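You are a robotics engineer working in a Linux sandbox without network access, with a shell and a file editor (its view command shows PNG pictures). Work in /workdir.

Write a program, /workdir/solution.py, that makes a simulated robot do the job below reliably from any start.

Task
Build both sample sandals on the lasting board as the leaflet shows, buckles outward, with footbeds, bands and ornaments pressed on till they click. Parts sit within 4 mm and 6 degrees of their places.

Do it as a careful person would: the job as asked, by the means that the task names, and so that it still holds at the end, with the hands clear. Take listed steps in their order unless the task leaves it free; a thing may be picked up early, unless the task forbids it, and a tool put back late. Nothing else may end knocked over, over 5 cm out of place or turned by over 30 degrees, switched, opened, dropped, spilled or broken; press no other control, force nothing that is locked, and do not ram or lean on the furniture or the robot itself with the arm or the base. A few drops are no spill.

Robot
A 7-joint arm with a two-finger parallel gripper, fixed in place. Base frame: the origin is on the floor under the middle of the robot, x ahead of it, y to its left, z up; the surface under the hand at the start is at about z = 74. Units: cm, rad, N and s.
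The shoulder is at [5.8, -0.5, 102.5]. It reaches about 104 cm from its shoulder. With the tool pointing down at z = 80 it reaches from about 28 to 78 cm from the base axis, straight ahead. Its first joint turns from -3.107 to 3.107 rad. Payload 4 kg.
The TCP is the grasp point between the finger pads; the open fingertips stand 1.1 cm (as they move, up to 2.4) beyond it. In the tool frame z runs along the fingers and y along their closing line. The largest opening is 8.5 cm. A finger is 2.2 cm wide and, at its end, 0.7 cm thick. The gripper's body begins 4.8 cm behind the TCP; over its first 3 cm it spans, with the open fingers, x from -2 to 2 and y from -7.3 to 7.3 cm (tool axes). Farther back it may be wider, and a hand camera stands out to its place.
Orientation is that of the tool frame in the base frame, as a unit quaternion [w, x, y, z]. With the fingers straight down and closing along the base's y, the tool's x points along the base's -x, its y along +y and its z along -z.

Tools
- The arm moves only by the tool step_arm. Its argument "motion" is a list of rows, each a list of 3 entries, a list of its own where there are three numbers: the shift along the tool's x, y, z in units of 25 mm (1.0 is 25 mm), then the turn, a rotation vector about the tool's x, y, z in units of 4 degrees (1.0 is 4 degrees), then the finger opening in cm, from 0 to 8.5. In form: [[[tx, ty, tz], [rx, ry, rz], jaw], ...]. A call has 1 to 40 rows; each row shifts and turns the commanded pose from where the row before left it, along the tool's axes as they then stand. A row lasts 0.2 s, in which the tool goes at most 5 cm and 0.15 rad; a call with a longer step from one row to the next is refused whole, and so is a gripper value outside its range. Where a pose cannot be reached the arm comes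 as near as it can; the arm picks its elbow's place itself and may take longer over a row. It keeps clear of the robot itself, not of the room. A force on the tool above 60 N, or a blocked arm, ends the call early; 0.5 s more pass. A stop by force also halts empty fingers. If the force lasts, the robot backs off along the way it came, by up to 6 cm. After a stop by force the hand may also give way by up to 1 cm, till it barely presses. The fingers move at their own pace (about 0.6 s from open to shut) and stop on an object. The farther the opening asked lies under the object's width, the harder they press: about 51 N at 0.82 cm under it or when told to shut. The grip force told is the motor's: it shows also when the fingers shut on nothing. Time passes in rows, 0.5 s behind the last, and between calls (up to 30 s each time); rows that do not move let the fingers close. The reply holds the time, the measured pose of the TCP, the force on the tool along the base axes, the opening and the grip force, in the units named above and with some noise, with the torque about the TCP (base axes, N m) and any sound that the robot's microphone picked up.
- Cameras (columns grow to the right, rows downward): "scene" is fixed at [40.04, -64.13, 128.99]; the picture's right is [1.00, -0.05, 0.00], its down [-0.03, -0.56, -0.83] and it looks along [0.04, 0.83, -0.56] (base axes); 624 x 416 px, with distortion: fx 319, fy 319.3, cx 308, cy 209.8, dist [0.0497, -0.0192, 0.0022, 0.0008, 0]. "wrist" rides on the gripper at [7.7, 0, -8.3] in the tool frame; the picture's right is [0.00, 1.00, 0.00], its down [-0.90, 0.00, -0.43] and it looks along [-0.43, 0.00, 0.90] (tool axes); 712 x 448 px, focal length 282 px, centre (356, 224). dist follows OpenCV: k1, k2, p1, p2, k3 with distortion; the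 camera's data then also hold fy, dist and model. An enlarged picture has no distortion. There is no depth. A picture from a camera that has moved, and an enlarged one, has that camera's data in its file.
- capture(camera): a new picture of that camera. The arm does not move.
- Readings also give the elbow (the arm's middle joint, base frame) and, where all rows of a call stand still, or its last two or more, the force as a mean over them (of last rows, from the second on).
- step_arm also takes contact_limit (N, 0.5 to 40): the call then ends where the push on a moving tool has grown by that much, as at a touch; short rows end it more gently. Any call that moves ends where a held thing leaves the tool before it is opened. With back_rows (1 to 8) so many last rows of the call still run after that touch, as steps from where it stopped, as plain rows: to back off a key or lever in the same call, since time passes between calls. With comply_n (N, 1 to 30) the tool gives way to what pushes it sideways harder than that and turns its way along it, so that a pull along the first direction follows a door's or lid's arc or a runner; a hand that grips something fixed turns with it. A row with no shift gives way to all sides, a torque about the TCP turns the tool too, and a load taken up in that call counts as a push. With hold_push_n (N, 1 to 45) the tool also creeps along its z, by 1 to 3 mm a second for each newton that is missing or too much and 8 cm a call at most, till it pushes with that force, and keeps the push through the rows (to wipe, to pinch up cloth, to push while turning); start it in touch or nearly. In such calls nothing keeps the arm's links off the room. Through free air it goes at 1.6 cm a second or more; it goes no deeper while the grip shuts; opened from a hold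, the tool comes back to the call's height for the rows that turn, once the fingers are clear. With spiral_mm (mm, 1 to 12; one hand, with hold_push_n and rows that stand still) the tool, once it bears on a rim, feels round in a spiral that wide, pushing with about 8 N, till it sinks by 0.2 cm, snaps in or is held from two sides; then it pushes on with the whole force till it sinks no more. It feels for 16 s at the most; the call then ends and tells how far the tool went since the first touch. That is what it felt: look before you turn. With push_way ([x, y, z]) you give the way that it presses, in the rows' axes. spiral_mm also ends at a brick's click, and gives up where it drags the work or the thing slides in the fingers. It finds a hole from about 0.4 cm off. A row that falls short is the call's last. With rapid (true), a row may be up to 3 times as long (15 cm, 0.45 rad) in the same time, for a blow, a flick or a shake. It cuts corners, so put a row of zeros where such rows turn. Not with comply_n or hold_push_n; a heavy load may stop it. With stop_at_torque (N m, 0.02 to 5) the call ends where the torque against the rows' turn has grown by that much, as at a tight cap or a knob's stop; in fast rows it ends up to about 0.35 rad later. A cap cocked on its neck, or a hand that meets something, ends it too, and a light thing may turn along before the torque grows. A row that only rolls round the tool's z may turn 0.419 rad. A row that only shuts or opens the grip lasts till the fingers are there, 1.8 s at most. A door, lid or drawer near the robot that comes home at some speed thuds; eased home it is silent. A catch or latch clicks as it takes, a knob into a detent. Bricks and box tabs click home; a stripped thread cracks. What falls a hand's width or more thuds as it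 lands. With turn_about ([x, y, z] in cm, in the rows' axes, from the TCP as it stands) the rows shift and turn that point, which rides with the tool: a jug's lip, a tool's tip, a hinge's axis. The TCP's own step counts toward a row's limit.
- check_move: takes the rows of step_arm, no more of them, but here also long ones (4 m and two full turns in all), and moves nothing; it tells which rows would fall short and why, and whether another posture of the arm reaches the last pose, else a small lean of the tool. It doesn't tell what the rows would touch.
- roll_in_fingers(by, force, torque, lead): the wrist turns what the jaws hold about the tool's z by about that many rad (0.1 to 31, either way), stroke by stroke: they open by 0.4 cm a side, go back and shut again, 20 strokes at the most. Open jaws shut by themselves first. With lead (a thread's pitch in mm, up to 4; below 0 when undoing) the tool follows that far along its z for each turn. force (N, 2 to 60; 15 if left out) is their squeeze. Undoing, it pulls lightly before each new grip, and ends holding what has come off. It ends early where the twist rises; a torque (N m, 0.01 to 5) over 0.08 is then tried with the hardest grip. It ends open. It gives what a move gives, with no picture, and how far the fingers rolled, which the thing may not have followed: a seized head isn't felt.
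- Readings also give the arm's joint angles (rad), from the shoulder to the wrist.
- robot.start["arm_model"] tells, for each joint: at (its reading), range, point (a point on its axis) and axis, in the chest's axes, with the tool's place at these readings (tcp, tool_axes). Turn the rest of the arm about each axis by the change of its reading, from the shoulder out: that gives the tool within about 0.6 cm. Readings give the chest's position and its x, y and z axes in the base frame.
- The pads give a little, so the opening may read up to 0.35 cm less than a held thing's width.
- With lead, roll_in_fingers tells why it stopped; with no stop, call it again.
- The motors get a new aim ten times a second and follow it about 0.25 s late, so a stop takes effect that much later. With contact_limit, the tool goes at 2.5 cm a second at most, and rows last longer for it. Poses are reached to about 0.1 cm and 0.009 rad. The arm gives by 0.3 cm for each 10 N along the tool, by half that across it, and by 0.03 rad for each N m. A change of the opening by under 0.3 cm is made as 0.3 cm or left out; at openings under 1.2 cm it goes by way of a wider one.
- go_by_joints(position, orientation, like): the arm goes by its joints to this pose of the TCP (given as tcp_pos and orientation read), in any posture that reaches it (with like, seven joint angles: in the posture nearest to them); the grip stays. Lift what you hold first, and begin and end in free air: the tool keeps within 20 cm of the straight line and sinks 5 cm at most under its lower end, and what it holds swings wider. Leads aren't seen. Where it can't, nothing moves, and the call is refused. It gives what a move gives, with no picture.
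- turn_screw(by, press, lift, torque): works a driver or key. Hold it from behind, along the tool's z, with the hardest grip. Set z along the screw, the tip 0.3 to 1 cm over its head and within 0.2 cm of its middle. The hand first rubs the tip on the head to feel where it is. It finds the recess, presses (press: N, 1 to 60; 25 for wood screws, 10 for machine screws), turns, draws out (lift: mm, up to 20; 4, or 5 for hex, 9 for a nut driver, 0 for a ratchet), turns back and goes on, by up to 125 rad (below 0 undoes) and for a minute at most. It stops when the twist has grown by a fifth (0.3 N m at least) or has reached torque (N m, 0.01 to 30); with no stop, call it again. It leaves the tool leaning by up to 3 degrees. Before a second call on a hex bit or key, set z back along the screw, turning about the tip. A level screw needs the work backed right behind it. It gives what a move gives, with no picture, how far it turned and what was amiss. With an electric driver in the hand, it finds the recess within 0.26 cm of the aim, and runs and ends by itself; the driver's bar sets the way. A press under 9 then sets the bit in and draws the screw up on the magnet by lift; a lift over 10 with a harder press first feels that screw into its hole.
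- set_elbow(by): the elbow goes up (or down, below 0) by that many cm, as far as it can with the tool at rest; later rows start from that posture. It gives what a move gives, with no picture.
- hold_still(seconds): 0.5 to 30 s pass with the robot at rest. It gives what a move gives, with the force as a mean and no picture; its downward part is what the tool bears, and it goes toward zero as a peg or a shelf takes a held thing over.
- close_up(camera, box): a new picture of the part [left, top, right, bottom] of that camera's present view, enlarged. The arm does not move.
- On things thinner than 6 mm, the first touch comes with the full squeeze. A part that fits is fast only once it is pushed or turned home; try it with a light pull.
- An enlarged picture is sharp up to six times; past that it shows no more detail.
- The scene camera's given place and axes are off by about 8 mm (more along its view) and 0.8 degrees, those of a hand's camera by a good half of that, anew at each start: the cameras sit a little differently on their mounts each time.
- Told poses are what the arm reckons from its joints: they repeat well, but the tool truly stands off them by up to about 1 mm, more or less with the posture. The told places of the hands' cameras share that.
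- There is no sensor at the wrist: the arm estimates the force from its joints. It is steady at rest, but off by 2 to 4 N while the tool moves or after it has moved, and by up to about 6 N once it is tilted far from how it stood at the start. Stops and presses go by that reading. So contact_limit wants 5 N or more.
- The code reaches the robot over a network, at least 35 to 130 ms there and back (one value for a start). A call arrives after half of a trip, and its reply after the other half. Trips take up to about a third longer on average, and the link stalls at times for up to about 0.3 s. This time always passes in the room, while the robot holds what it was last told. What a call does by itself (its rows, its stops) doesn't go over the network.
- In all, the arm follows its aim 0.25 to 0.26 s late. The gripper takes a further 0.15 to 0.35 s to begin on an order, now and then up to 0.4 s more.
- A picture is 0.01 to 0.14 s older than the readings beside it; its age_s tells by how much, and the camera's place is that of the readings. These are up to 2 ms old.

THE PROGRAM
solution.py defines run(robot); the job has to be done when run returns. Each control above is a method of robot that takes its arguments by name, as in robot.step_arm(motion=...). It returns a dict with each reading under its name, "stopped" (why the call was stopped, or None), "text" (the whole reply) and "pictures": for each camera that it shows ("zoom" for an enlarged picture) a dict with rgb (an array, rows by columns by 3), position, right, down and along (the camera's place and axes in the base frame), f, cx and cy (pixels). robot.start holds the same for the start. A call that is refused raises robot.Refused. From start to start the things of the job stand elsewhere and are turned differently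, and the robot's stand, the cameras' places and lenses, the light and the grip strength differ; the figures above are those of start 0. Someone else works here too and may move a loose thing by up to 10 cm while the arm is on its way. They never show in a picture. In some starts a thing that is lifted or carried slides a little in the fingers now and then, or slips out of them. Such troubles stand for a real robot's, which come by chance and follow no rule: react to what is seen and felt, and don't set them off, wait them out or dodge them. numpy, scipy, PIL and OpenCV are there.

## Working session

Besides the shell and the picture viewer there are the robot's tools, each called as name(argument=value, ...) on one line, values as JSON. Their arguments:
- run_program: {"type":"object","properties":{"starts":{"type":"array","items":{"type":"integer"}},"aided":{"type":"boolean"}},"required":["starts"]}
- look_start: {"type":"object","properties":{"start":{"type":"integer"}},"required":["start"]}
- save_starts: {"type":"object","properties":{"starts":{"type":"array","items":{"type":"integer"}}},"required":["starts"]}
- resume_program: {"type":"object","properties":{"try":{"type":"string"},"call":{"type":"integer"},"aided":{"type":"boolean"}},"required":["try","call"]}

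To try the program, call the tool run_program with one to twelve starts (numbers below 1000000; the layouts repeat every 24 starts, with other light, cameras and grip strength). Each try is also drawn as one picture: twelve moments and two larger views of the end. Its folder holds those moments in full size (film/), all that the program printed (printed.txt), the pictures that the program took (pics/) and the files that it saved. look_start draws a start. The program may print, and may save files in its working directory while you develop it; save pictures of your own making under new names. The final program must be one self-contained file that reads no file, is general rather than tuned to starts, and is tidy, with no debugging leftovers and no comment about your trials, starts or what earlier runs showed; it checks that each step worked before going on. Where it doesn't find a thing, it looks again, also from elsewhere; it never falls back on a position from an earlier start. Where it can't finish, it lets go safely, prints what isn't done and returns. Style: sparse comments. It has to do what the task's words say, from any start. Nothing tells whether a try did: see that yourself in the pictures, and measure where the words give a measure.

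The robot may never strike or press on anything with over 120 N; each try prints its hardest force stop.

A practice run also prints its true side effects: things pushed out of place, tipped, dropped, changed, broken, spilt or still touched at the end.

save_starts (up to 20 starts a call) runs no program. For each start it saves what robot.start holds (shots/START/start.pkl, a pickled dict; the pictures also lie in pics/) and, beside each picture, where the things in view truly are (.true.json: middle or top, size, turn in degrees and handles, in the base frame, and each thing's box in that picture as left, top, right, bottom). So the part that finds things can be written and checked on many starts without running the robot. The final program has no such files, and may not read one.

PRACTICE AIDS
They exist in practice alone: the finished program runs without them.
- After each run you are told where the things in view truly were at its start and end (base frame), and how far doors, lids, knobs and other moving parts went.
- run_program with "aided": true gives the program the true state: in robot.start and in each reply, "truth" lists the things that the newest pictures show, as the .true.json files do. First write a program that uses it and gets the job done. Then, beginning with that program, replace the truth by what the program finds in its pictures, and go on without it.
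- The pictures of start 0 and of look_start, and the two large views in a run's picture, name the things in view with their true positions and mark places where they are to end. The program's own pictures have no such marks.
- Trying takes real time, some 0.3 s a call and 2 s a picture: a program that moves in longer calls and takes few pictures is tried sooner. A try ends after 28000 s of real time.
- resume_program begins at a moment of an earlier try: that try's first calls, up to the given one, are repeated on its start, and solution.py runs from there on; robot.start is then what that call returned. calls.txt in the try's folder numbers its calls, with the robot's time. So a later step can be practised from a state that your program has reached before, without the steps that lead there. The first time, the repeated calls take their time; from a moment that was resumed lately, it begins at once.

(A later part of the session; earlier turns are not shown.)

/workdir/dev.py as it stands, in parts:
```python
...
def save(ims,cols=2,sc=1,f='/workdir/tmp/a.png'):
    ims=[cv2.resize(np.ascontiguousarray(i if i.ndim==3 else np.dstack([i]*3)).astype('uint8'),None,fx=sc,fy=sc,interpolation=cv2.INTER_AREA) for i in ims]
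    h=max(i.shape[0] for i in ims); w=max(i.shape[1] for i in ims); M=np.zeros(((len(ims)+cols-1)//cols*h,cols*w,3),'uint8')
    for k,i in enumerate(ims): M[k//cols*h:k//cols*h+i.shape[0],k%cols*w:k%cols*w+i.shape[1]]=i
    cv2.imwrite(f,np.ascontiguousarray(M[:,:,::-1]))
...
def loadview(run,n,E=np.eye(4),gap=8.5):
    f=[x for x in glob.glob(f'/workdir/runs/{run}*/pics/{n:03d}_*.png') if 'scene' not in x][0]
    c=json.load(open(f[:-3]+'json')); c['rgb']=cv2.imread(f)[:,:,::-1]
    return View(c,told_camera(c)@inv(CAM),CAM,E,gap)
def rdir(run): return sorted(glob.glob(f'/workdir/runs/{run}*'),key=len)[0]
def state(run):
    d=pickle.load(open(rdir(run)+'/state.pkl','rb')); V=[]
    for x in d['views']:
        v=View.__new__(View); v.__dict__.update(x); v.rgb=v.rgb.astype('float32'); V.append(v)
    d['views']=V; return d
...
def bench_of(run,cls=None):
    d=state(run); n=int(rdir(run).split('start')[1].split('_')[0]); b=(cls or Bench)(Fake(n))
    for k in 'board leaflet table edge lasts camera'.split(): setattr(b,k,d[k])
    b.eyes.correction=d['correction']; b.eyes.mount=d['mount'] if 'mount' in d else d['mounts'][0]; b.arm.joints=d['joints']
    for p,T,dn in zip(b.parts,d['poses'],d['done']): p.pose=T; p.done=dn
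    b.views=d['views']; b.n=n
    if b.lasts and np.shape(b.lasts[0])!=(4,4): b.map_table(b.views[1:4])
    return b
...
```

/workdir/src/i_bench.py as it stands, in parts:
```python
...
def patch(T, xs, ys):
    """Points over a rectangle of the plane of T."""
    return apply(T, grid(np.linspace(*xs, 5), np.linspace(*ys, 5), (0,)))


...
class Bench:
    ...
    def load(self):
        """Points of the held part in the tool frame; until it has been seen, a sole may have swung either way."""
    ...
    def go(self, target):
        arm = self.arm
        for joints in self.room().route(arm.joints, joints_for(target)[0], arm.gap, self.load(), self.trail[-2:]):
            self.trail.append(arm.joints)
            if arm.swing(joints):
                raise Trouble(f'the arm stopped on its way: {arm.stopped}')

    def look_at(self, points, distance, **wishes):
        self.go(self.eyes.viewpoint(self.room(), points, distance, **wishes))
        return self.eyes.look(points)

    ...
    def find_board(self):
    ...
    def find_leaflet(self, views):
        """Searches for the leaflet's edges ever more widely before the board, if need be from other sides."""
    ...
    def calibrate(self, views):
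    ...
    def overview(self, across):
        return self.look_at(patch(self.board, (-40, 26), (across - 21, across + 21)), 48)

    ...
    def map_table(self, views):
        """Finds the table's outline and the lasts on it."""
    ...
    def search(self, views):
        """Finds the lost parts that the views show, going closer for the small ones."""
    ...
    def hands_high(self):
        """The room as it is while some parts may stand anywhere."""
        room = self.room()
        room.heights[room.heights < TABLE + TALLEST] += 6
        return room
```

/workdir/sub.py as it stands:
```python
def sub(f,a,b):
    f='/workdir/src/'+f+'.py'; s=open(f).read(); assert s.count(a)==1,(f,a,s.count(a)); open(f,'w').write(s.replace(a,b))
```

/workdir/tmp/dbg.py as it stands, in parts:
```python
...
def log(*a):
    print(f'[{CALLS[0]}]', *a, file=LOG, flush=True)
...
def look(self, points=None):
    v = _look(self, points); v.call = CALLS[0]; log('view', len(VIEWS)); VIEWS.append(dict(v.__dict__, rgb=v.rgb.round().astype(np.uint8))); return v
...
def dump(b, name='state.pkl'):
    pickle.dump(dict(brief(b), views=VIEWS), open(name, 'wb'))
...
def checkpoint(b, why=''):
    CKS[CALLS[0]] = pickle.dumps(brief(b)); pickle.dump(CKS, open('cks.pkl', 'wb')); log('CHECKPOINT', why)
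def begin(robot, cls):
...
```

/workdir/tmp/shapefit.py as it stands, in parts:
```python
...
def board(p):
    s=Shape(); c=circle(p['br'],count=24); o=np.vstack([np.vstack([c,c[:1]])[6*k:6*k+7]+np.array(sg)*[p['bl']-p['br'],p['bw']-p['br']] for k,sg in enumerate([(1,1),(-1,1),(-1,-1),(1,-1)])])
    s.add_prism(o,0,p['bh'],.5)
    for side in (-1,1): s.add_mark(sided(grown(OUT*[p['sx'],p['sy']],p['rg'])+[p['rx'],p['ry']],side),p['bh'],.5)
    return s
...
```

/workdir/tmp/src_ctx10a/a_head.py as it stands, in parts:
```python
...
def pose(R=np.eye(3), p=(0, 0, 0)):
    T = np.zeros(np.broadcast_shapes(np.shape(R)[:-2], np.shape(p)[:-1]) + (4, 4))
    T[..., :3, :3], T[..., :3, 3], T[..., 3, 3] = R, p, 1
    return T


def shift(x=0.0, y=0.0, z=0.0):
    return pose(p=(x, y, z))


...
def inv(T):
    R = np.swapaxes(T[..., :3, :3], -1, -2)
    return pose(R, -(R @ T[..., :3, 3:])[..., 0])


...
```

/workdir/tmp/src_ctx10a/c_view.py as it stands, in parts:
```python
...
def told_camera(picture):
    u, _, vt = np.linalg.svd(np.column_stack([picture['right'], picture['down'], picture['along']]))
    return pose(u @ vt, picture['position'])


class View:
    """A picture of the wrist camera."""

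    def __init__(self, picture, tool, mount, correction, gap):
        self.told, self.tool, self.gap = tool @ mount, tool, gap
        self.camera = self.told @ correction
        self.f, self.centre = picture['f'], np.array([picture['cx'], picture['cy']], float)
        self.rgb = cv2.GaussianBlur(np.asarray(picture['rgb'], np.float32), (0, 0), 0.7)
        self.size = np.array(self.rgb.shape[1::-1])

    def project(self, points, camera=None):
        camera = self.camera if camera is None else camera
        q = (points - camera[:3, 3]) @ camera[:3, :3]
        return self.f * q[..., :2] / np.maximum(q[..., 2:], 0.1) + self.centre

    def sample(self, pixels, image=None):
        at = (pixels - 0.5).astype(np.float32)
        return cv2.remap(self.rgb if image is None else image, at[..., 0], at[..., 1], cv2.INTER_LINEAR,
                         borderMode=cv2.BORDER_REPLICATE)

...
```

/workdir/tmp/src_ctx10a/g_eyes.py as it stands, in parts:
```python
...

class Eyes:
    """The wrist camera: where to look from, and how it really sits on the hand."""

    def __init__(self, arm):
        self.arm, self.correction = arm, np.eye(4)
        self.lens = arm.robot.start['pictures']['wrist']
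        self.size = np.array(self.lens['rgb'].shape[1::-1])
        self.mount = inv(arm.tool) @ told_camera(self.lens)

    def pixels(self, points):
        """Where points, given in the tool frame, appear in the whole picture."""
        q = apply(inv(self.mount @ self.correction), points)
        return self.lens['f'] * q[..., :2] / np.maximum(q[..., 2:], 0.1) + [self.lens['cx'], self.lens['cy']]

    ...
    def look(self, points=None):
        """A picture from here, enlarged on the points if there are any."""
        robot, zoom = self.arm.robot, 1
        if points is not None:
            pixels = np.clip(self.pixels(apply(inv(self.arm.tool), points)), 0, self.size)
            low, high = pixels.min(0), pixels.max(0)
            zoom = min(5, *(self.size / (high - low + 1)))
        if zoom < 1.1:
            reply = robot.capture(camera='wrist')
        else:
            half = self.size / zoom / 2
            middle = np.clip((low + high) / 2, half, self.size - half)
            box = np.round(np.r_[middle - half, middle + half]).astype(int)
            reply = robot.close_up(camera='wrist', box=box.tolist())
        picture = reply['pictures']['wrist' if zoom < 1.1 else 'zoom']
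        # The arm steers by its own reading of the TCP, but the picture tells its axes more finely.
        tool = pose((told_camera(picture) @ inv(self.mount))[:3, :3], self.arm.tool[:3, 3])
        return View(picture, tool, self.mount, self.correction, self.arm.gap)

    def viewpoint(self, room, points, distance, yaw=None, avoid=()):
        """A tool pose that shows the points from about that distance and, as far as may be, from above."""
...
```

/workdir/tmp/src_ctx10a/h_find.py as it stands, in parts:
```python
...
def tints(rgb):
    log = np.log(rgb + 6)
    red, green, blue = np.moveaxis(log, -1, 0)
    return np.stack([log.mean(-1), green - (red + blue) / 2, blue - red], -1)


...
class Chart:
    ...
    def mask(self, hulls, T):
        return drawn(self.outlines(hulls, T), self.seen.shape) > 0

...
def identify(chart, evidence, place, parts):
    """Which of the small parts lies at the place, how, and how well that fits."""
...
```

```bash
cd /workdir && cat > tmp/jump.py <<'E'
import glob,re,sys
n=0
for run in sorted(glob.glob('runs/0[34]*_start*')):
    try: L=open(run+'/log.txt').read().split('\n')
    except: continue
    part=None; last=None; st=0
    for i,l in enumerate(L):
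        m=re.search(r'advance (\w+ \w+)',l)
        if m: part=m[1]
        m=re.search(r'gap (\d+\.\d+) (\d+\.\d+)',l)
        if '] base ' in l: st=1; ref=last
        if m:
            last=(float(m[1]),float(m[2]))
            if st in (1,2):
                st+=1
                if st==3:
                    n+=1
                    if abs(last[1]-ref[1])>2.5:
                        ins=[x for x in L[i:i+40] if 'inspect' in x or 'TROUBLE' in x or 'touched' in x][:2]
                        print(run[5:],part,ref,last,l[:6],[x[6:70] for x in ins])
print(n)
E
python tmp/jump.py; grep -n "flower" src/d_parts.py | head; sed -n '/^def ornament/,/^def /p' src/d_parts.py | head -60
```

```text
031_start25 right buckle (5.75, 34.7) (5.73, 42.9) [693]  ['touched [0.02 0.02 0.03]', 'inspect [0.03 -0.01 -0.01 | -0.1 -0.1 -0.0] 0.81']
035_start21 left outsole (4.93, 14.3) (4.59, 0.1) [52]   ['nspect [0.11 0.07 0.07 | -0.3 -0.0 0.0] 0.78']
035_start21 left instep (4.68, 39.3) (4.68, 36.4) [249]  ['touched [0.03 0.03 0.06]', 'inspect [0.01 0.00 -0.01 | -0.2 -0.1 0.1] 0.92']
035_start46 left flower (2.6, 50.6) (2.57, 47.3) [469]  ['touched [-0.02  0.03 -0.11]', 'inspect [-0.01 0.00 0.00 | 0.1 0.0 -180.0] 0.41']
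035_start7 right toe (6.05, 35.2) (5.91, 39.0) [436]  ['touched [0.06 0.03 0.67]', 'inspect [0.01 0.01 0.00 | 0.1 0.0 0.0] 0.34']
037_start50 left midsole (5.63, 38.5) (4.6, 0.1) [92]   ['ROUBLE the arm stopped in row 4: the held thing left the tool; t', 'TROUBLE it was not found']
041_start56 right flower (2.59, 38.0) (2.59, 47.6) [536]  ['touched [-0.03  0.03 -0.  ]', 'inspect [0.00 0.02 -0.01 | 0.0 0.0 180.0] 0.99']
041_start59 left outsole (4.97, 22.2) (4.91, 17.1) [79]   ['ouched [ 0.06 -0.05  0.14]', 'nspect [-0.02 -0.07 -0.09 | -0.1 0.1 0.1] 0.86']
045_start62 right buckle (5.78, 40.5) (5.68, 45.4) [390]  ['touched [0.06 0.   0.06]', 'inspect [0.04 -0.01 -0.00 | -0.2 0.1 -0.2] 0.84']
045_start62 right toe (6.07, 39.1) (6.01, 44.9) [465]  ['touched [-0.03  0.07  0.73]', 'touched [0.07 0.02 0.03]']
045_start68 right flower (2.6, 32.7) (2.57, 39.1) [615]  ['touched [-0.08  0.03 -0.1 ]', 'inspect [0.02 0.01 0.01 | 0.0 0.0 -180.0] 0.34']
045_start69 left buckle (5.77, 40.2) (5.59, 43.5) [346]  ['touched [ 0.05 -0.01  0.07]', 'inspect [-0.04 -0.01 0.00 | -0.2 -0.0 0.0] 0.94']
704
24:ORNAMENTS = {'concho': 'instep band', 'flower': 'toe band'}
170:    # A flower is held by one petal on each side, or by two.
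171:    holds = [(2.7, 0), (2.55, 0.3)] * 8 if kind == 'flower' else [(2.4, 0)] * 24
206:            turns = 8 if kind == 'flower' else 24
207:            self.rests += [self.set_down(turn(Y, -np.pi / 2) @ turn(Z, np.pi / 8 * (kind == 'flower')))]
def ornament_shape(kind):
    shape = Shape()
    if kind == 'concho':
        shape.add_prism(circle(1.2), 0, 0.65, 0.12)
        shape.add_mark(circle(0.92), 0.7, 0.2)
    else:
        angle = np.arange(96) * 2 * np.pi / 96
        shape.add_prism(circle(1.0, count=96) * (1.058 + 0.294 * np.abs(np.cos(4 * angle)))[:, None], 0, 0.7, 0.12)
        shape.add_mark(circle(0.5), 0.82, 0.12)
    shape.add_mark(circle(0.29), 0, 0.1, -Z)
    return shape


def lying(kind, up):
def ornament_grasps(kind):
    # A flower is held by one petal on each side, or by two.
    holds = [(2.7, 0), (2.55, 0.3)] * 8 if kind == 'flower' else [(2.4, 0)] * 24
    for (k, (width, cost)), lean in itertools.product(enumerate(holds), np.radians(range(0, 57, 7))):
        dx, dz = pinch_point(lean)
        # When it stands on its edge, the fingers have to keep short of the far side.
        short = 0.16 + 1.1 * np.cos(lean) - width / 2
        for x, face in itertools.product([dx] + [short] * int(lean > 0.7 and short > dx), (np.eye(4), OVERTURNED)):
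            for grasp, _ in finger_grasps(x, 0.14 + dz, lean, 0, 0, width):
                yield face @ planar(0, 0, 2 * np.pi * k / len(holds), 0) @ grasp, width, cost + lean ** 2 + x - dx


class Part:
    """A part of one sandal: its shape, how it rests and is held, where it is, and where it belongs on its base."""

    def __init__(self, kind, side, base):
        self.kind, self.side, self.base = kind, side, base
        self.name = f"{'left' if side == LEFT else 'right'} {kind}"
        self.pose, self.done, self.clicked, self.upset = None, False, False, False
        self.picks = self.presses = self.shoves = self.vain_searches = 0
        self.clicks = kind not in ('outsole', 'midsole')
        self.rests, turns = [np.eye(4)], 1
        if kind in THICKNESS:
            self.shape, grasps = sole_shape(kind, side), sole_grasps(kind, side)
            self.seat = shift(z=THICKNESS[base.kind]) if base else shift(0, side * SANDAL_Y, BOARD_TOP - RECESS)
            self.depth = PEG_TOP - sum(THICKNESS[below.kind] for below in self.bases()) if base else RECESS
            self.top = np.array([1.4, 0, THICKNESS[kind]])
        elif kind in BANDS:
            self.shape, grasps = band_shape(kind), [*band_grasps(kind), *wall_grasps(kind)]
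            x, y, _, height, _ = BANDS[kind]
            self.seat = planar(x, side * y, np.pi * (side == LEFT), THICKNESS['footbed'] - SLOT_DEPTH)
            self.depth, self.top = SLOT_DEPTH, (height + WALL / 2) * Z
            turns = 1 if kind == 'buckle band' else 2
            self.rests += [lying(kind, 1), lying(kind, -1)][:3 - turns]
        else:
            self.shape, grasps = ornament_shape(kind), ornament_grasps(kind)
            self.seat, self.depth, self.top = shift(*base.top), STUD, Z
            turns = 8 if kind == 'flower' else 24
            self.rests += [self.set_down(turn(Y, -np.pi / 2) @ turn(Z, np.pi / 8 * (kind == 'flower')))]
        self.symmetries = pose(turn(Z, np.arange(turns) * 2 * np.pi / turns))
        self.grasps, self.widths, self.costs = map(np.array, zip(*grasps))
        self.twins = KDTree(self.grasps.reshape(-1, 16)).query(
            (self.symmetries[:, None] @ self.grasps).reshape(turns, -1, 16))[1]
        self.points = np.vstack([self.top, *(ring for hull in self.shape.hulls for ring in hull)])
        self.size = np.ptp(self.points, axis=0).max()
```

```bash
cd /workdir && cat tmp/dbg.py; cat build.sh final.sh; df -h /workdir | tail -1; nproc; free -g | head -2; du -sh runs; cat src/a_head.py | head -30
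```

```text
import pickle, base64, time as _time
VIEWS, CALLS, LAST, LOG = [], [0], [0], open('log.txt', 'w')
def log(*a):
    print(f'[{CALLS[0]}]', *a, file=LOG, flush=True)
def show(T):
    return 'None' if T is None else f'({T[0,3]:.2f},{T[1,3]:.2f},{T[2,3]:.2f} y{np.degrees(heading(T[:,1])):.1f} t{np.degrees(np.arccos(np.clip(T[2,2],-1,1))):.1f})'
def tw(T):
    v = untwist(T); return '[%.2f %.2f %.2f | %.1f %.1f %.1f]' % (*v[:3], *np.degrees(v[3:]))
class Proxy:
    def __init__(s, robot):
        s.r, s.start, s.Refused = robot, robot.start, robot.Refused
    def __getattr__(s, name):
        def call(**k):
            if name == 'go_by_joints': log('    swing', np.round(LAST[0], 2).tolist(), '->', np.round(k['like'], 2).tolist(), np.round(k['position'], 1).tolist())
            try: out = getattr(s.r, name)(**k)
            except s.r.Refused as e:
                log(name, 'REFUSED', e); raise
            CALLS[0] += 1
            LAST[0] = out.get('joint angles', LAST[0])
            if name in ('step_arm', 'hold_still') or out['stopped']:
                extra = [l for l in out['text'].split('\n') if l.split(':')[0] not in ('time','tcp_pos','orientation','contact_force','moment','finger_gap','finger_force','joint angles','elbow','chest position','chest axes')]
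                log('   ', name, len(k.get('motion', [])), {a: (np.round(b, 2).tolist()) for a, b in k.items() if a not in ('motion','like','position','orientation')} or '', out['tcp_pos'], 'F', out['contact_force'], 'gap', out['finger_gap'], out['finger_force'], out['stopped'] or '', *extra)
            return out
        return call
_look = Eyes.look
def look(self, points=None):
    v = _look(self, points); v.call = CALLS[0]; log('view', len(VIEWS)); VIEWS.append(dict(v.__dict__, rgb=v.rgb.round().astype(np.uint8))); return v
Eyes.look = look
def brief(b):
    return dict(board=b.board, leaflet=b.leaflet, table=b.table, edge=b.edge, lasts=b.lasts, camera=b.camera, correction=b.eyes.correction, mount=b.eyes.mount,
                poses=[p.pose for p in b.parts], done=[p.done for p in b.parts], joints=b.arm.joints, aim=b.arm.aim, jaw=b.arm.jaw, call=CALLS[0])
def dump(b, name='state.pkl'):
    pickle.dump(dict(brief(b), views=VIEWS), open(name, 'wb'))
CKS = {}
def checkpoint(b, why=''):
    CKS[CALLS[0]] = pickle.dumps(brief(b)); pickle.dump(CKS, open('cks.pkl', 'wb')); log('CHECKPOINT', why)
def begin(robot, cls):
    r = Proxy(robot)
    if 'RESUME' not in globals(): return cls(r)
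    d = min((pickle.loads(base64.b64decode(x)) for x in RESUME), key=lambda d: np.abs(d['joints'] - robot.start['joint angles']).max()); CALLS[0] = d['call']
    r.start = dict(r.hold_still(seconds=0.5), pictures=r.capture(camera='wrist')['pictures']); r.start['pictures']['scene'] = dict(position=d['camera'])
    b = cls(r)
    for k in 'board leaflet table edge lasts'.split(): setattr(b, k, d[k])
    b.eyes.correction, b.eyes.mount, b.arm.aim, b.arm.jaw = d['correction'], d['mount'], d['aim'], d['jaw']
    for p, T, dn in zip(b.parts, d['poses'], d['done']): p.pose, p.done, p.upset = T, dn, T is None
    return b
#!/bin/bash
# build.sh [extra files...]: concatenates src/*.py (+ extras) into solution.py
cd /workdir; cat src/*.py "$@" > solution.py; python3 -c "import ast;ast.parse(open('/workdir/solution.py').read())"; wc -l solution.py
#!/bin/bash
# final build: no dev lines
cd /workdir; cat src/*.py | python3 -c "
import sys,re
for l in sys.stdin:
    m=re.match(r'(\\s*).*#DEV ?(.*)\\n',l)
    if not m: sys.stdout.write(l)
    elif m[2]: print(m[1]+m[2])
" > solution.py; python3 -c "import ast;ast.parse(open('/workdir/solution.py').read())"; wc -l solution.py; grep -c DEV solution.py
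/dev/vda        252G   16G   66G  20% /
2
               total        used        free      shared  buff/cache   available
Mem:               3           0           3           0           0           3
14G	runs
"""Builds the two sample sandals on the lasting board. Units: cm, rad, N."""
import contextlib
import copy
import functools
import itertools

import cv2
import numpy as np
from scipy.optimize import least_squares
from scipy.sparse.csgraph import dijkstra
from scipy.spatial import KDTree
from scipy.spatial.transform import Rotation

X, Y, Z = np.eye(3)
TABLE = 74.0


def turn(axis, angle):
    vectors = np.multiply.outer(angle, axis)
    return Rotation.from_rotvec(vectors.reshape(-1, 3)).as_matrix().reshape(np.shape(angle) + (3, 3))


def pose(R=np.eye(3), p=(0, 0, 0)):
    T = np.zeros(np.broadcast_shapes(np.shape(R)[:-2], np.shape(p)[:-1]) + (4, 4))
    T[..., :3, :3], T[..., :3, 3], T[..., 3, 3] = R, p, 1
    return T


def shift(x=0.0, y=0.0, z=0.0):
    return pose(p=(x, y, z))
```

```bash
cd /workdir && python - <<'E'
from sub import sub
sub('g_eyes','''class Eyes:
    """The wrist camera: where to look from, and how it really sits on the hand."""

    def __init__(self, arm):
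        self.arm, self.correction = arm, np.eye(4)
''','''class Eyes:
    """The wrist camera: where to look from, and how it really sits on the hand."""

    def __init__(self, arm):
        self.arm, self.correction, self.hard_light = arm, np.eye(4), False
''')
sub('g_eyes','''        if zoom < 1.1:
            reply = robot.capture(camera='wrist')
        else:
            half = self.size / zoom / 2
            middle = np.clip((low + high) / 2, half, self.size - half)
            box = np.round(np.r_[middle - half, middle + half]).astype(int)
            reply = robot.close_up(camera='wrist', box=box.tolist())
        picture = reply['pictures']['wrist' if zoom < 1.1 else 'zoom']
        # The arm steers by its own reading of the TCP, but the picture tells its axes more finely.
        tool = pose((told_camera(picture) @ inv(self.mount))[:3, :3], self.arm.tool[:3, 3])
        return View(picture, tool, self.mount, self.correction, self.arm.gap)
''','''        box = None
        if zoom >= 1.1:
            half = self.size / zoom / 2
            middle = np.clip((low + high) / 2, half, self.size - half)
            box = np.round(np.r_[middle - half, middle + half]).astype(int).tolist()
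        pictures = [self.shoot(box)]
        # What lies in deep shadow drowns in the grain of a single picture.
        if self.hard_light and (np.max(pictures[0]['rgb'], -1) < DARK).mean() > 0.03:
            pictures += [self.shoot(box) for _ in range(EXPOSURES - 1)]
        # The arm steers by its own reading of the TCP, but the picture tells its axes more finely.
        tool = pose((told_camera(pictures[-1]) @ inv(self.mount))[:3, :3], self.arm.tool[:3, 3])
        return View(pictures, tool, self.mount, self.correction, self.arm.gap)

    def shoot(self, box):
        if box is None:
            return self.arm.robot.capture(camera='wrist')['pictures']['wrist']
        return self.arm.robot.close_up(camera='wrist', box=box)['pictures']['zoom']
''')
sub('g_eyes','robot, zoom = self.arm.robot, 1','zoom = 1')
sub('g_eyes','''class Eyes:''','''DARK, EXPOSURES = 14, 12


class Eyes:''')
sub('c_view','''    """A picture of the wrist camera."""

    def __init__(self, picture, tool, mount, correction, gap):
''','''    """A picture of the wrist camera, or the mean of several."""

    def __init__(self, pictures, tool, mount, correction, gap):
''')
sub('c_view','''        self.f, self.centre = picture['f'], np.array([picture['cx'], picture['cy']], float)
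        self.rgb = cv2.GaussianBlur(np.asarray(picture['rgb'], np.float32), (0, 0), 0.7)
''','''        self.f, self.centre = pictures[0]['f'], np.array([pictures[0]['cx'], pictures[0]['cy']], float)
        self.rgb = cv2.GaussianBlur(np.mean([picture['rgb'] for picture in pictures], 0, np.float32), (0, 0), 0.7)
        self.grain = len(pictures) ** -0.5
''')
E
sed -i 's/rgb=v.rgb.round().astype(np.uint8))/rgb=v.rgb.round().astype(np.uint8) if v.grain==1 else v.rgb.astype(np.float16))/' tmp/dbg.py
sed -i "s/v=View.__new__(View); v.__dict__.update(x)/v=View.__new__(View); v.grain=1; v.__dict__.update(x)/; s/return View(c,told/return View([c],told/" dev.py
python - <<'E'
import json
for c in ('scene','wrist'):
  for t in json.load(open(f'/workdir/shots/58/pics/000_{c}.true.json'))['things']: print(c,t['name'],t['centre'],t['yaw'])
E
```

```text
scene left outsole [67.5, -0.9, 75.1] 91.0
scene left midsole [70.9, 48.9, 74.5] 110.0
scene right outsole [70.0, 34.8, 75.1] 87.0
scene right midsole [70.4, -14.2, 74.5] 89.0
scene left footbed [77.6, -29.7, 74.5] 79.0
scene toe band [51.4, -4.9, 75.0] -15.0
scene flower ornament [51.0, 13.3, 74.5] 99.0
scene buckle band [44.9, 50.2, 75.0] -167.0
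scene instep band [55.8, -24.4, 75.1] -101.0
scene concho ornament [50.6, -13.5, 74.5] -180.0
scene right footbed [58.0, 67.6, 74.5] -59.0
scene toe band [54.2, 36.4, 75.0] -79.0
scene flower ornament [50.3, 1.5, 74.5] 73.0
scene buckle band [42.4, -7.2, 75.0] -152.0
scene instep band [52.9, 46.2, 75.1] -172.0
scene concho ornament [50.2, 25.2, 74.5] 89.0
wrist left outsole [67.5, -0.9, 75.1] 91.0
wrist left midsole [70.9, 48.9, 74.5] 110.0
wrist right outsole [70.0, 34.8, 75.1] 87.0
wrist right midsole [70.4, -14.2, 74.5] 89.0
wrist left footbed [77.6, -29.7, 74.5] 79.0
wrist toe band [51.4, -4.9, 75.0] -15.0
wrist flower ornament [51.0, 13.3, 74.5] 99.0
wrist buckle band [44.9, 50.2, 75.0] -167.0
wrist instep band [55.8, -24.4, 75.1] -101.0
wrist concho ornament [50.6, -13.5, 74.5] -180.0
wrist right footbed [58.0, 67.6, 74.5] -59.0
wrist toe band [54.2, 36.4, 75.0] -79.0
wrist flower ornament [50.3, 1.5, 74.5] 73.0
wrist buckle band [42.4, -7.2, 75.0] -152.0
wrist instep band [52.9, 46.2, 75.1] -172.0
wrist concho ornament [50.2, 25.2, 74.5] 89.0
```

```bash
cd /workdir && cat > tmp/x10.py <<'E'

def run(robot):
    b = begin(robot, Builder)
    b.eyes.hard_light = True
    b.find_board()
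    middle = b.look_at(patch(b.board, (-26, 14), (-24, 24)), 48)
    b.find_leaflet([middle])
    sides = [b.overview(across) for across in (-38, 38)]
    b.calibrate([middle])
    views = [middle, *sides]
    for view in views:
        view.camera = view.told @ b.eyes.correction
    b.find_leaflet(views)
    b.map_table(views)
    checkpoint(b, 'mapped')
    for x, y in ((44.9,50.2),(52.9,46.2),(54.2,36.4),(50.2,25.2),(51,13.3),(50.3,1.5),(51.4,-4.9),(42.4,-7.2),(50.6,-13.5),(55.8,-24.4)):
        area = patch(shift(x, y, 75), (-6, 6), (-6, 6))
        b.go(b.eyes.viewpoint(b.hands_high(), area, 27))
        log('AT', x, y)
        b.eyes.look(area)
    dump(b)
E
./build.sh tmp/dbg.py tmp/x10.py
```

```text
2359 solution.py
```

run_program(starts=[58])

```text
start 58: the program ran to its end; ended at 111 s after 238 calls; force stops 0; side effects: none; picture: runs/046_start58/film.png
truly, at the start (base frame, cm): left outsole middle [67.5, -0.9, 75.1], turned 91.0 degrees; left midsole middle [70.9, 48.9, 74.5], turned 110.0 degrees; right outsole middle [70.0, 34.8, 75.1], turned 87.0 degrees; right midsole middle [70.4, -14.2, 74.5], turned 89.0 degrees; left footbed middle [77.6, -29.7, 74.5], turned 79.0 degrees; toe band middle [51.4, -4.9, 75.0], turned -15.0 degrees; flower ornament middle [51.0, 13.3, 74.5], turned 99.0 degrees; buckle band middle [44.9, 50.2, 75.0], turned -167.0 degrees; instep band middle [55.8, -24.4, 75.1], turned -101.0 degrees; concho ornament middle [50.6, -13.5, 74.5], turned -180.0 degrees; right footbed middle [58.0, 67.6, 74.5], turned -59.0 degrees; toe band middle [54.2, 36.4, 75.0], turned -79.0 degrees; flower ornament middle [50.3, 1.5, 74.5], turned 73.0 degrees; buckle band middle [42.4, -7.2, 75.0], turned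 -152.0 degrees; instep band middle [52.9, 46.2, 75.1], turned -172.0 degrees; concho ornament middle [50.2, 25.2, 74.5], turned 89.0 degrees
truly, at the end (base frame, cm): left outsole middle [67.5, -0.9, 75.1], turned 91.0 degrees; left midsole middle [70.9, 48.9, 74.5], turned 110.0 degrees; right outsole middle [70.0, 34.8, 75.1], turned 87.0 degrees; right midsole middle [70.4, -14.2, 74.5], turned 89.0 degrees; left footbed middle [77.6, -29.7, 74.5], turned 79.0 degrees; toe band middle [51.4, -4.9, 75.0], turned -15.0 degrees; flower ornament middle [51.0, 13.3, 74.5], turned 99.0 degrees; buckle band middle [44.9, 50.2, 75.0], turned -167.0 degrees; instep band middle [55.8, -24.4, 75.1], turned -101.0 degrees; concho ornament middle [50.6, -13.5, 74.5], turned -180.0 degrees; right footbed middle [58.0, 67.6, 74.5], turned -59.0 degrees; toe band middle [54.2, 36.4, 75.0], turned -79.0 degrees; flower ornament middle [50.3, 1.5, 74.5], turned 73.0 degrees; buckle band middle [42.4, -7.2, 75.0], turned -152.0 degrees; instep band middle [52.9, 46.2, 75.1], turned -172.0 degrees; concho ornament middle [50.2, 25.2, 74.5], turned 89.0 degrees
```

```bash
cd /workdir && cat > tmp/v58.py <<'E'
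exec(open('dev.py').read())
b=bench_of('046_start58',Builder)
print([(v.call,round(v.grain,2)) for v in b.views],b.table,len(b.lasts))
ims=[255*(np.clip(v.rgb,0,255)/160).clip(0,1)**.4 for v in b.views[-10:]+b.views[1:3]]
save(ims,3,.7)
E
python tmp/v58.py
```

```text
[(14, 0.29), (27, 0.29), (40, 0.29), (53, 0.29), (66, 0.29), (79, 0.29), (92, 0.29), (105, 0.29), (118, 0.29), (131, 0.29), (144, 0.29), (157, 0.29), (170, 0.29), (183, 0.29), (196, 0.29), (210, 0.29), (224, 0.29), (238, 0.29)] [ 4.238  0.163 -0.104] 0
```

View /workdir/tmp/a.png

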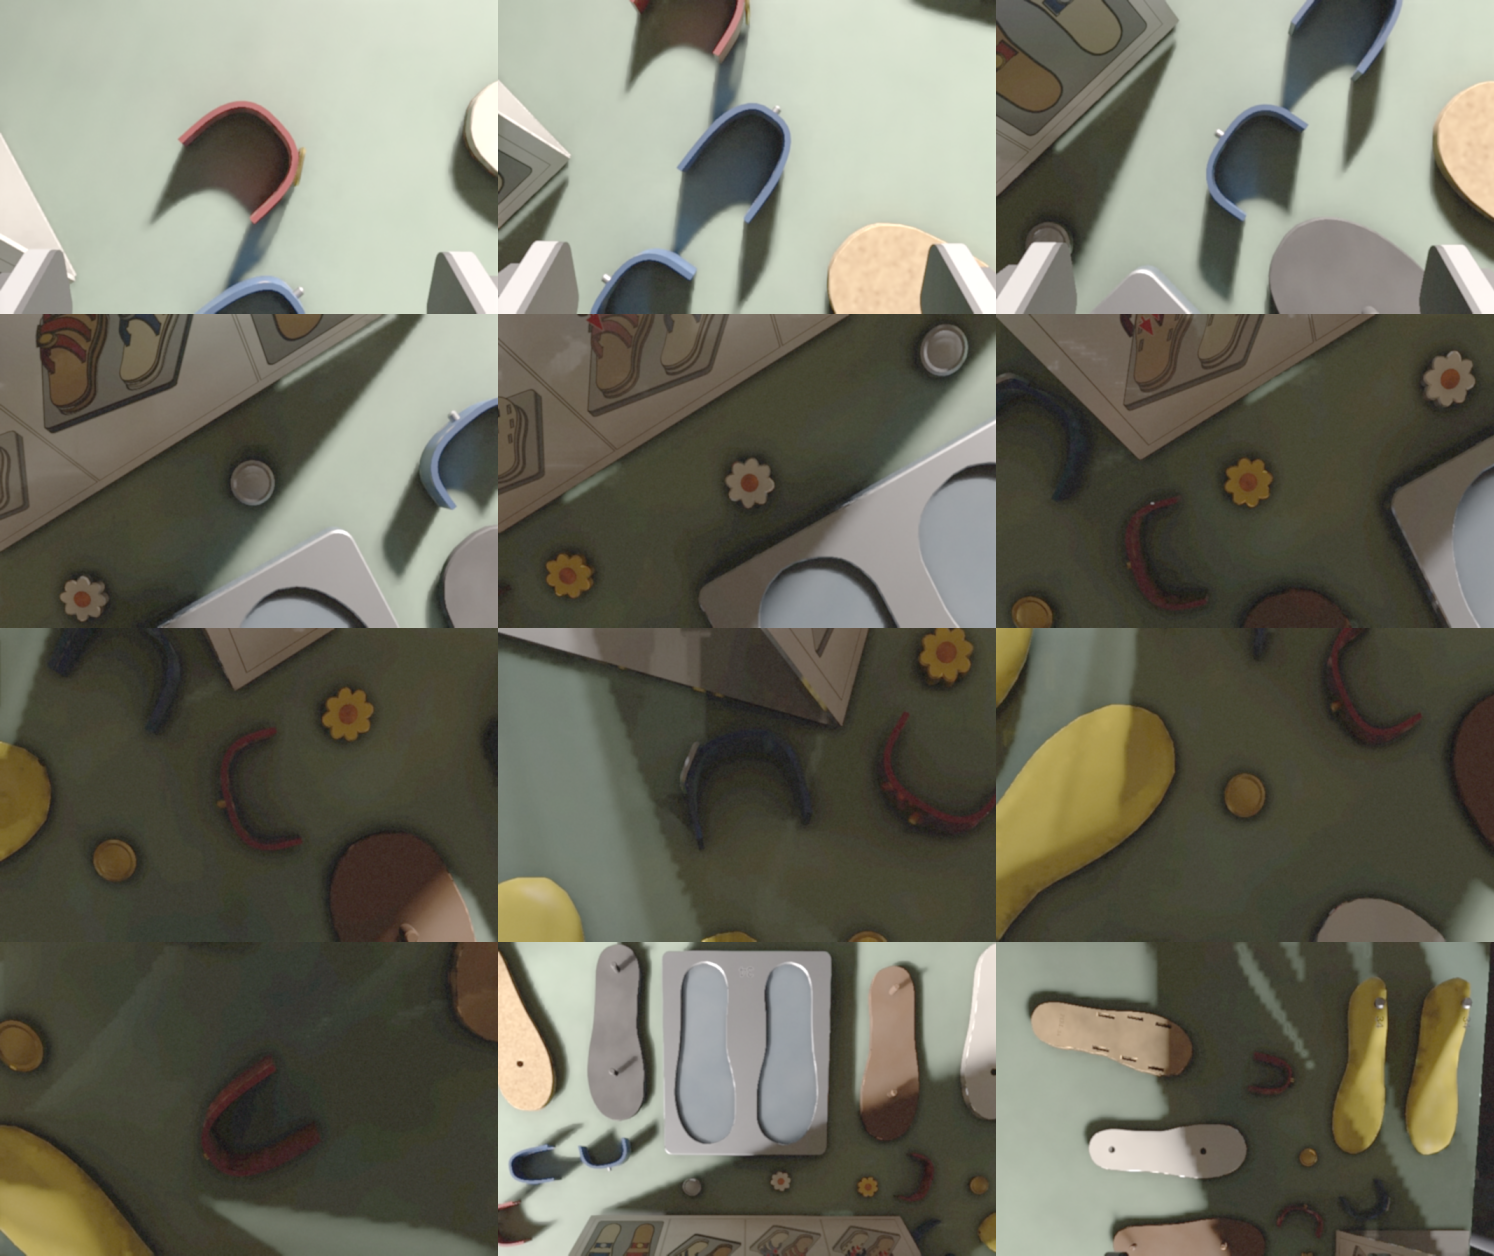

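```bash
cd /workdir && cat > tmp/v58.py <<'E'
exec(open('dev.py').read())
b=bench_of('046_start58',Builder)
def t2(rgb,o):
    log = np.log(rgb + o)
    red, green, blue = np.moveaxis(log, -1, 0)
    return np.stack([log.mean(-1), green - (red + blue) / 2, blue - red], -1)
def cm(x,lo,hi): return cv2.applyColorMap((np.clip((x-lo)/(hi-lo),0,1)*255).astype('uint8'),cv2.COLORMAP_TURBO)[:,:,::-1]
ims=[]
for k in (-9,-8,-5,-3,-1):
    v=b.views[k]
    for o in (6,2):
        c=t2(v.rgb,o)-b.table
        ims+=[cm(c[...,1],-.3,.1),cm(c[...,2],-.8,.8)]
save(ims,4,.55)
E
python tmp/v58.py
```

```text
(no output)
```

View /workdir/tmp/a.png

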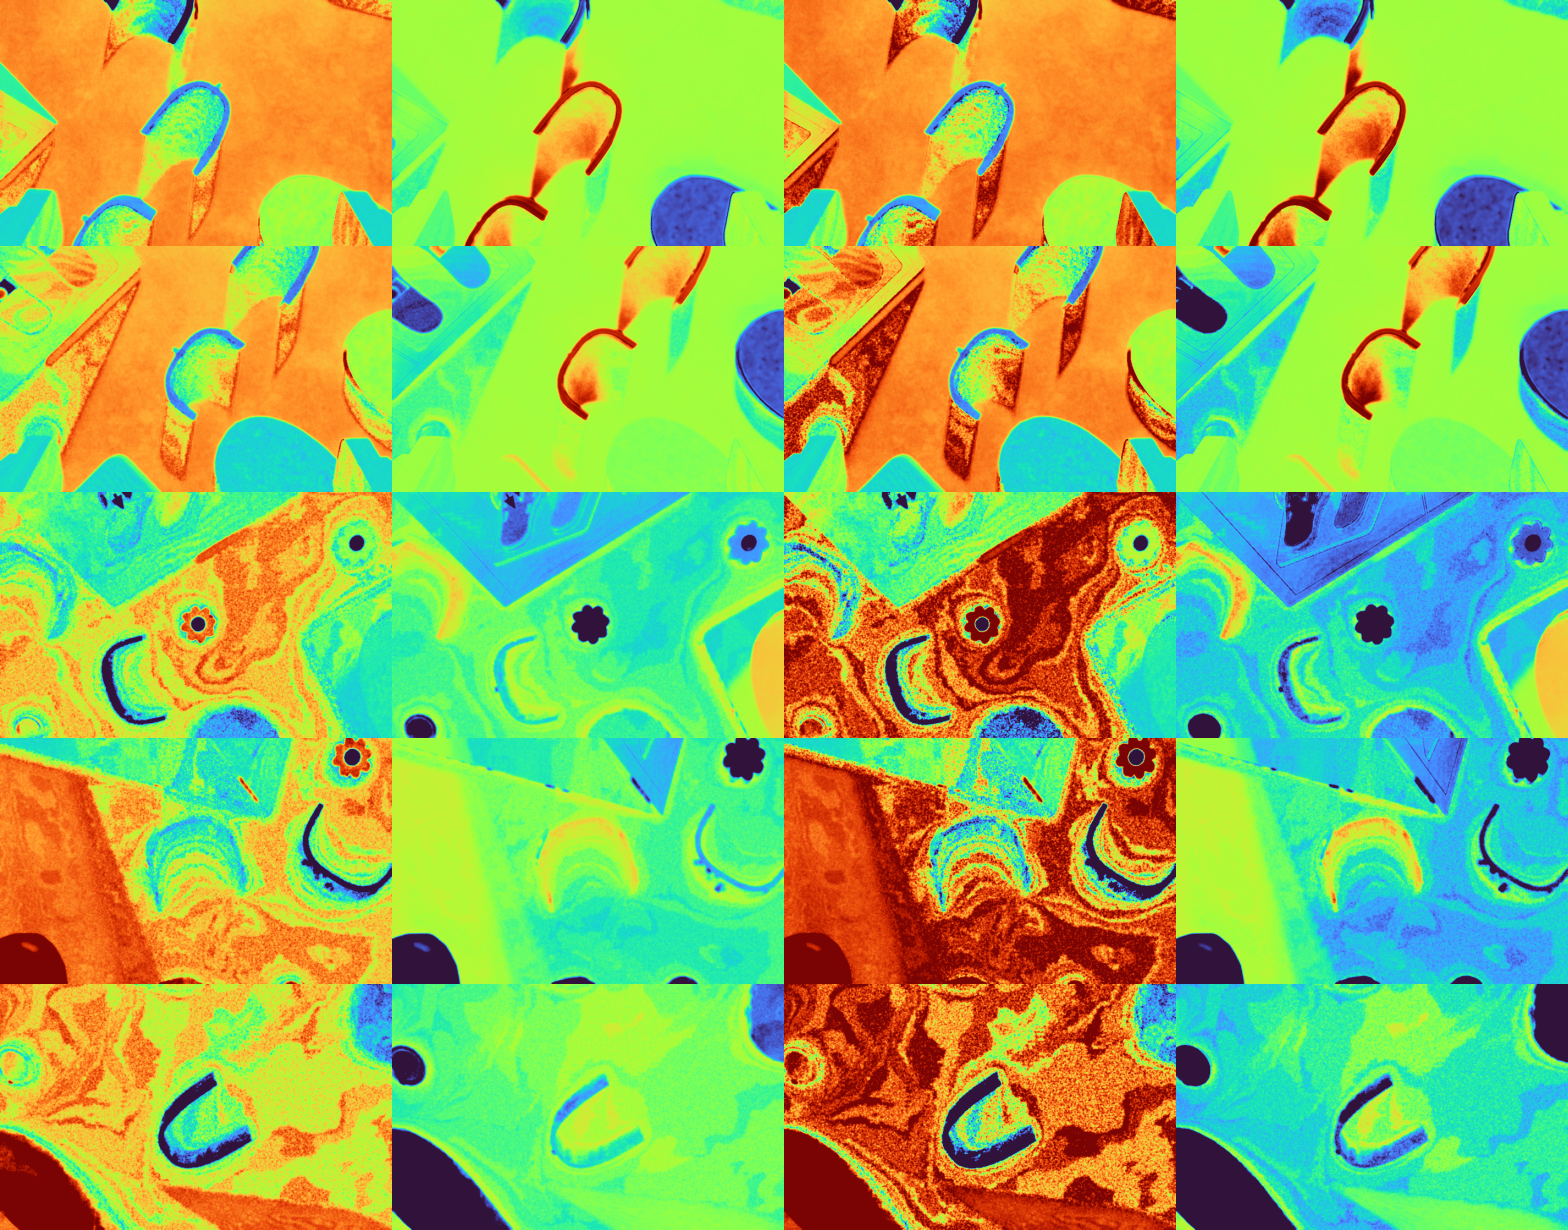

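```bash
cd /workdir && grep -n "tints(" src/*.py; sed -n '/^def swollen/,/^def /p;/^def shrunk/,/^def /p' src/*.py; python - <<'E'
from sub import sub
sub('c_view','''        light = cv2.blur(colour.mean(2), (9, 1)) + 30
''','''        light = cv2.blur(colour.mean(2), (9, 1)) + 30 * view.grain
''')
sub('c_view','''(self.slope[:, 1:-1] > 2.5))''','''(self.slope[:, 1:-1] > 2.5 * view.grain ** 1.5))''')
sub('h_find','''def tints(rgb):
    log = np.log(rgb + 6)
''','''def tints(rgb, grain=1):
    log = np.log(rgb + 6 * grain ** 0.7)
''')
sub('h_find','''        self.colours = tints(view.sample(view.project(self.points))) - table
        _, green, blue = np.moveaxis(self.colours, -1, 0)
        self.bare = self.seen & (green > -0.06) & (blue > -0.3) & (blue < 0.15)
        if self.bare.sum() > 20 * scale ** 2:
            self.colours[..., 0] -= np.percentile(self.colours[self.bare, 0], 60)
''','''        self.colours = tints(view.sample(view.project(self.points)), view.grain) - table
        light, green, blue = np.moveaxis(self.colours, -1, 0).copy()
        self.bare = self.seen & (green > -0.06) & (blue > -0.3) & (blue < 0.15)
        if self.bare.sum() > 20 * scale ** 2:
            self.colours[..., 0] -= np.percentile(light[self.bare], 60)
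        if view.grain < 1:
            # A deep shadow takes on the hue of what is near; small pale things stand out from it by their lightness.
            around = cv2.morphologyEx(cv2.blur(light, (3, 3)), cv2.MORPH_OPEN, np.ones((int(3 * scale) | 1,) * 2))
            shade = self.seen & (light < -1.0)
            self.bare[shade] = ((green > -0.13) & (blue > -0.7) & (light < around + 0.35))[shade]
''')
E
cat > tmp/v58.py <<'E'
exec(open('dev.py').read())
b=bench_of('046_start58',Builder)
ims=[]
P=((44.9,50.2),(52.9,46.2),(54.2,36.4),(50.2,25.2),(51,13.3),(50.3,1.5),(51.4,-4.9),(42.4,-7.2),(50.6,-13.5),(55.8,-24.4))
for v,p in zip(b.views[-10:],P):
    place=np.r_[p,75]; chart=b.chart(v,place,7,10)
    ev=chart.seen&~chart.bare
    part,T,share=identify(chart,ev,place,b.small_parts)
    print(p,part and part.name,None if T is None else T[:3,3],round(share,2))
    im=np.dstack([ev*255,np.clip(chart.colours[...,0]*80+220,0,255),chart.seen*100])
    if T is not None: im[chart.mask(part.shape.hulls,T),2]=255
    ims.append(cv2.resize(im.astype('uint8'),None,fx=2,fy=2,interpolation=cv2.INTER_NEAREST))
for v in b.views[1:4]:
    chart=b.chart(v,b.board[:3,3],70,4); ev=chart.seen&~chart.bare
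    im=np.dstack([ev*255,np.clip(chart.colours[...,0]*80+220,0,255)*chart.seen,chart.seen*100]); ims.append(im)
a=np.vstack([np.hstack(ims[:5]),np.hstack(ims[5:10])]); c=np.hstack(ims[10:])
save([a,c],1,1)
E
python tmp/v58.py
```

```text
src/h_find.py:19:def tints(rgb):
src/h_find.py:26:    colours = np.vstack([tints(view.rgb[::3, ::3]).reshape(-1, 3) for view in views])
src/h_find.py:51:        self.colours = tints(view.sample(view.project(self.points))) - table
src/h_find.py:157:    light = tints(view.sample(view.project(points)))[view.shows(points).all(1), :, 0]
def shrunk(mask, by):
    return cv2.erode(mask.astype(np.uint8), np.ones((2 * by + 1, 2 * by + 1))) > 0


def swollen(mask, radius):
def swollen(mask, radius):
    size = 2 * int(round(radius)) + 1
    return cv2.dilate(mask.astype(np.uint8), cv2.getStructuringElement(cv2.MORPH_ELLIPSE, (size, size))) > 0


# ---------------------------------------------------------------- seeing

def fingertip(gap):
(44.9, 50.2) None None 0
(52.9, 46.2) right instep band [53.286 43.323 75.099] 0.88
(54.2, 36.4) right toe band [56.111 36.747 75.   ] 0.93
(50.2, 25.2) right concho [50.186 25.209 74.   ] 0.99
(51, 13.3) right flower [51.024 13.202 74.   ] 0.72
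(50.3, 1.5) right flower [50.263  1.546 74.   ] 0.65
(51.4, -4.9) left toe band [51.883 -2.918 75.   ] 0.84
(42.4, -7.2) right buckle band [43.371 -9.155 75.   ] 0.62
(50.6, -13.5) left concho [ 50.571 -13.481  74.   ] 0.9
(55.8, -24.4) left instep band [ 58.775 -24.958  75.1  ] 0.7
```

View /workdir/tmp/a.png

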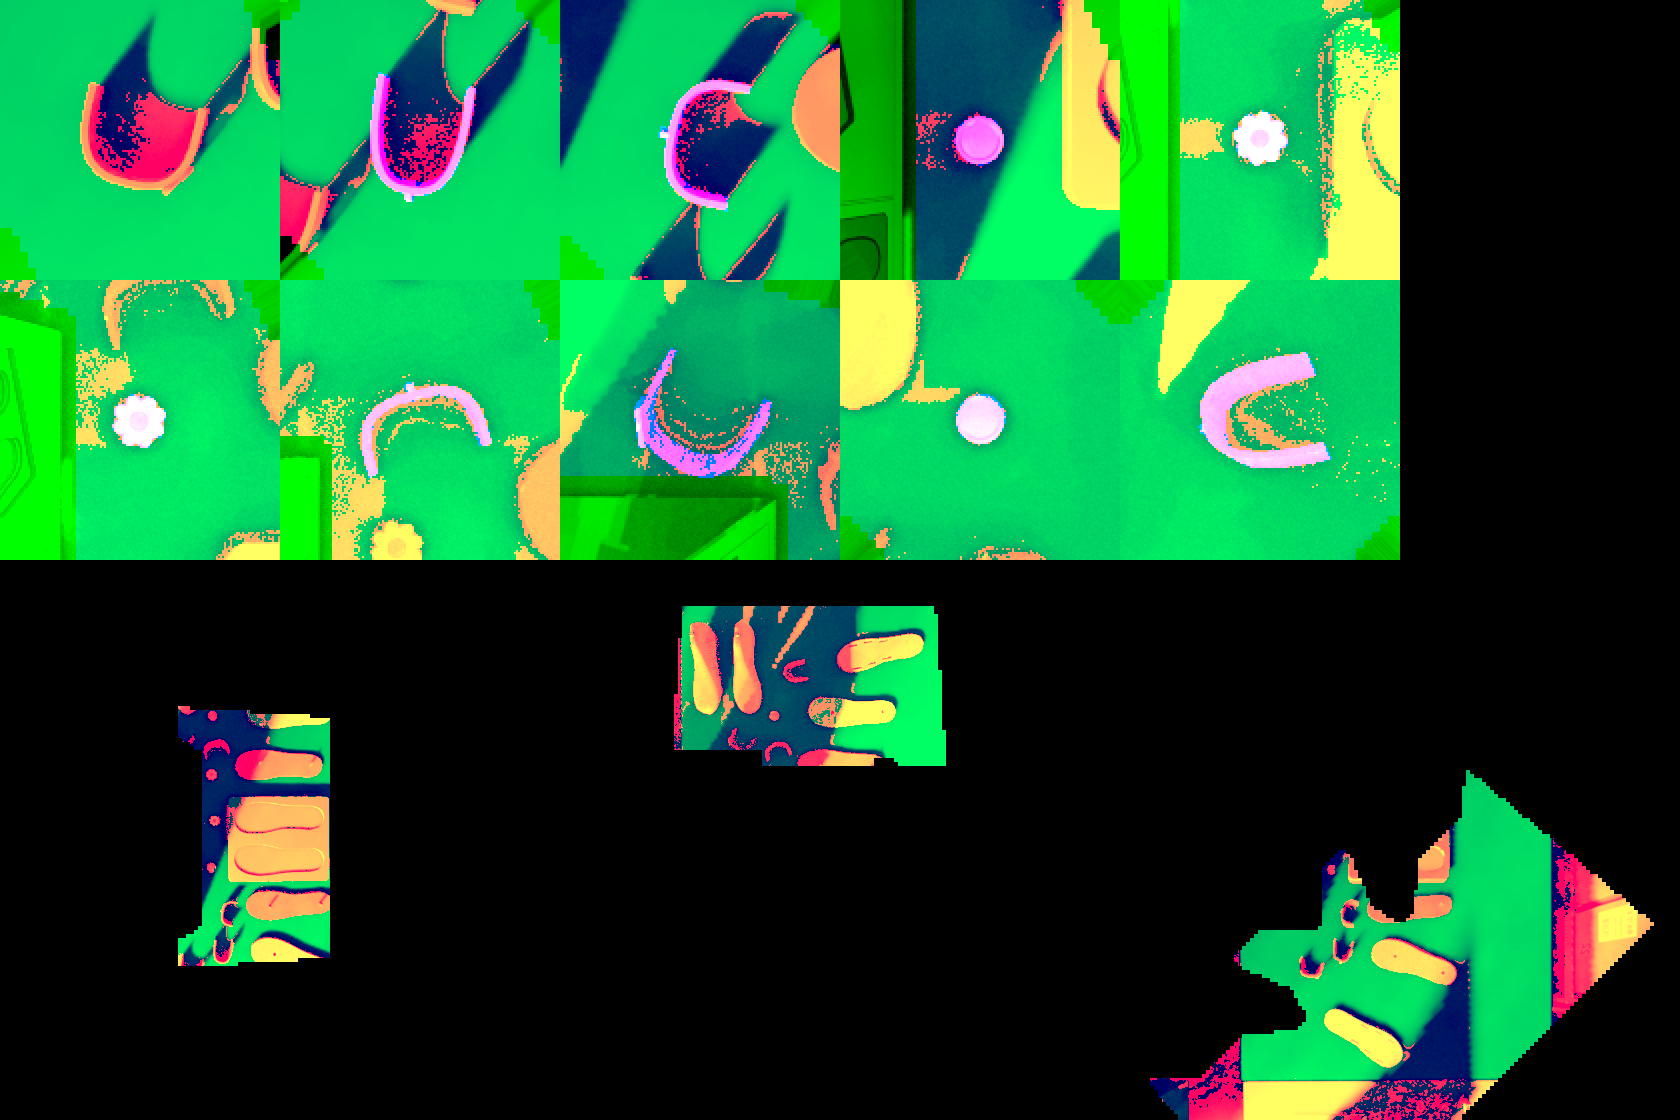

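save_starts(starts=[300,301,302,303,304,305,306,307,308,309,310,311,312,313,314,315,316,317,318,319])

```text
shots/300: start.pkl, pics/000_scene.true.json, pics/000_wrist.true.json
shots/301: start.pkl, pics/000_scene.true.json, pics/000_wrist.true.json
shots/302: start.pkl, pics/000_scene.true.json, pics/000_wrist.true.json
shots/303: start.pkl, pics/000_scene.true.json, pics/000_wrist.true.json
shots/304: start.pkl, pics/000_scene.true.json, pics/000_wrist.true.json
shots/305: start.pkl, pics/000_scene.true.json, pics/000_wrist.true.json
shots/306: start.pkl, pics/000_scene.true.json, pics/000_wrist.true.json
shots/307: start.pkl, pics/000_scene.true.json, pics/000_wrist.true.json
shots/308: start.pkl, pics/000_scene.true.json, pics/000_wrist.true.json
shots/309: start.pkl, pics/000_scene.true.json, pics/000_wrist.true.json
shots/310: start.pkl, pics/000_scene.true.json, pics/000_wrist.true.json
shots/311: start.pkl, pics/000_scene.true.json, pics/000_wrist.true.json
shots/312: start.pkl, pics/000_scene.true.json, pics/000_wrist.true.json
shots/313: start.pkl, pics/000_scene.true.json, pics/000_wrist.true.json
shots/314: start.pkl, pics/000_scene.true.json, pics/000_wrist.true.json
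shots/315: start.pkl, pics/000_scene.true.json, pics/000_wrist.true.json
shots/316: start.pkl, pics/000_scene.true.json, pics/000_wrist.true.json
shots/317: start.pkl, pics/000_scene.true.json, pics/000_wrist.true.json
shots/318: start.pkl, pics/000_scene.true.json, pics/000_wrist.true.json
shots/319: start.pkl, pics/000_scene.true.json, pics/000_wrist.true.json
```

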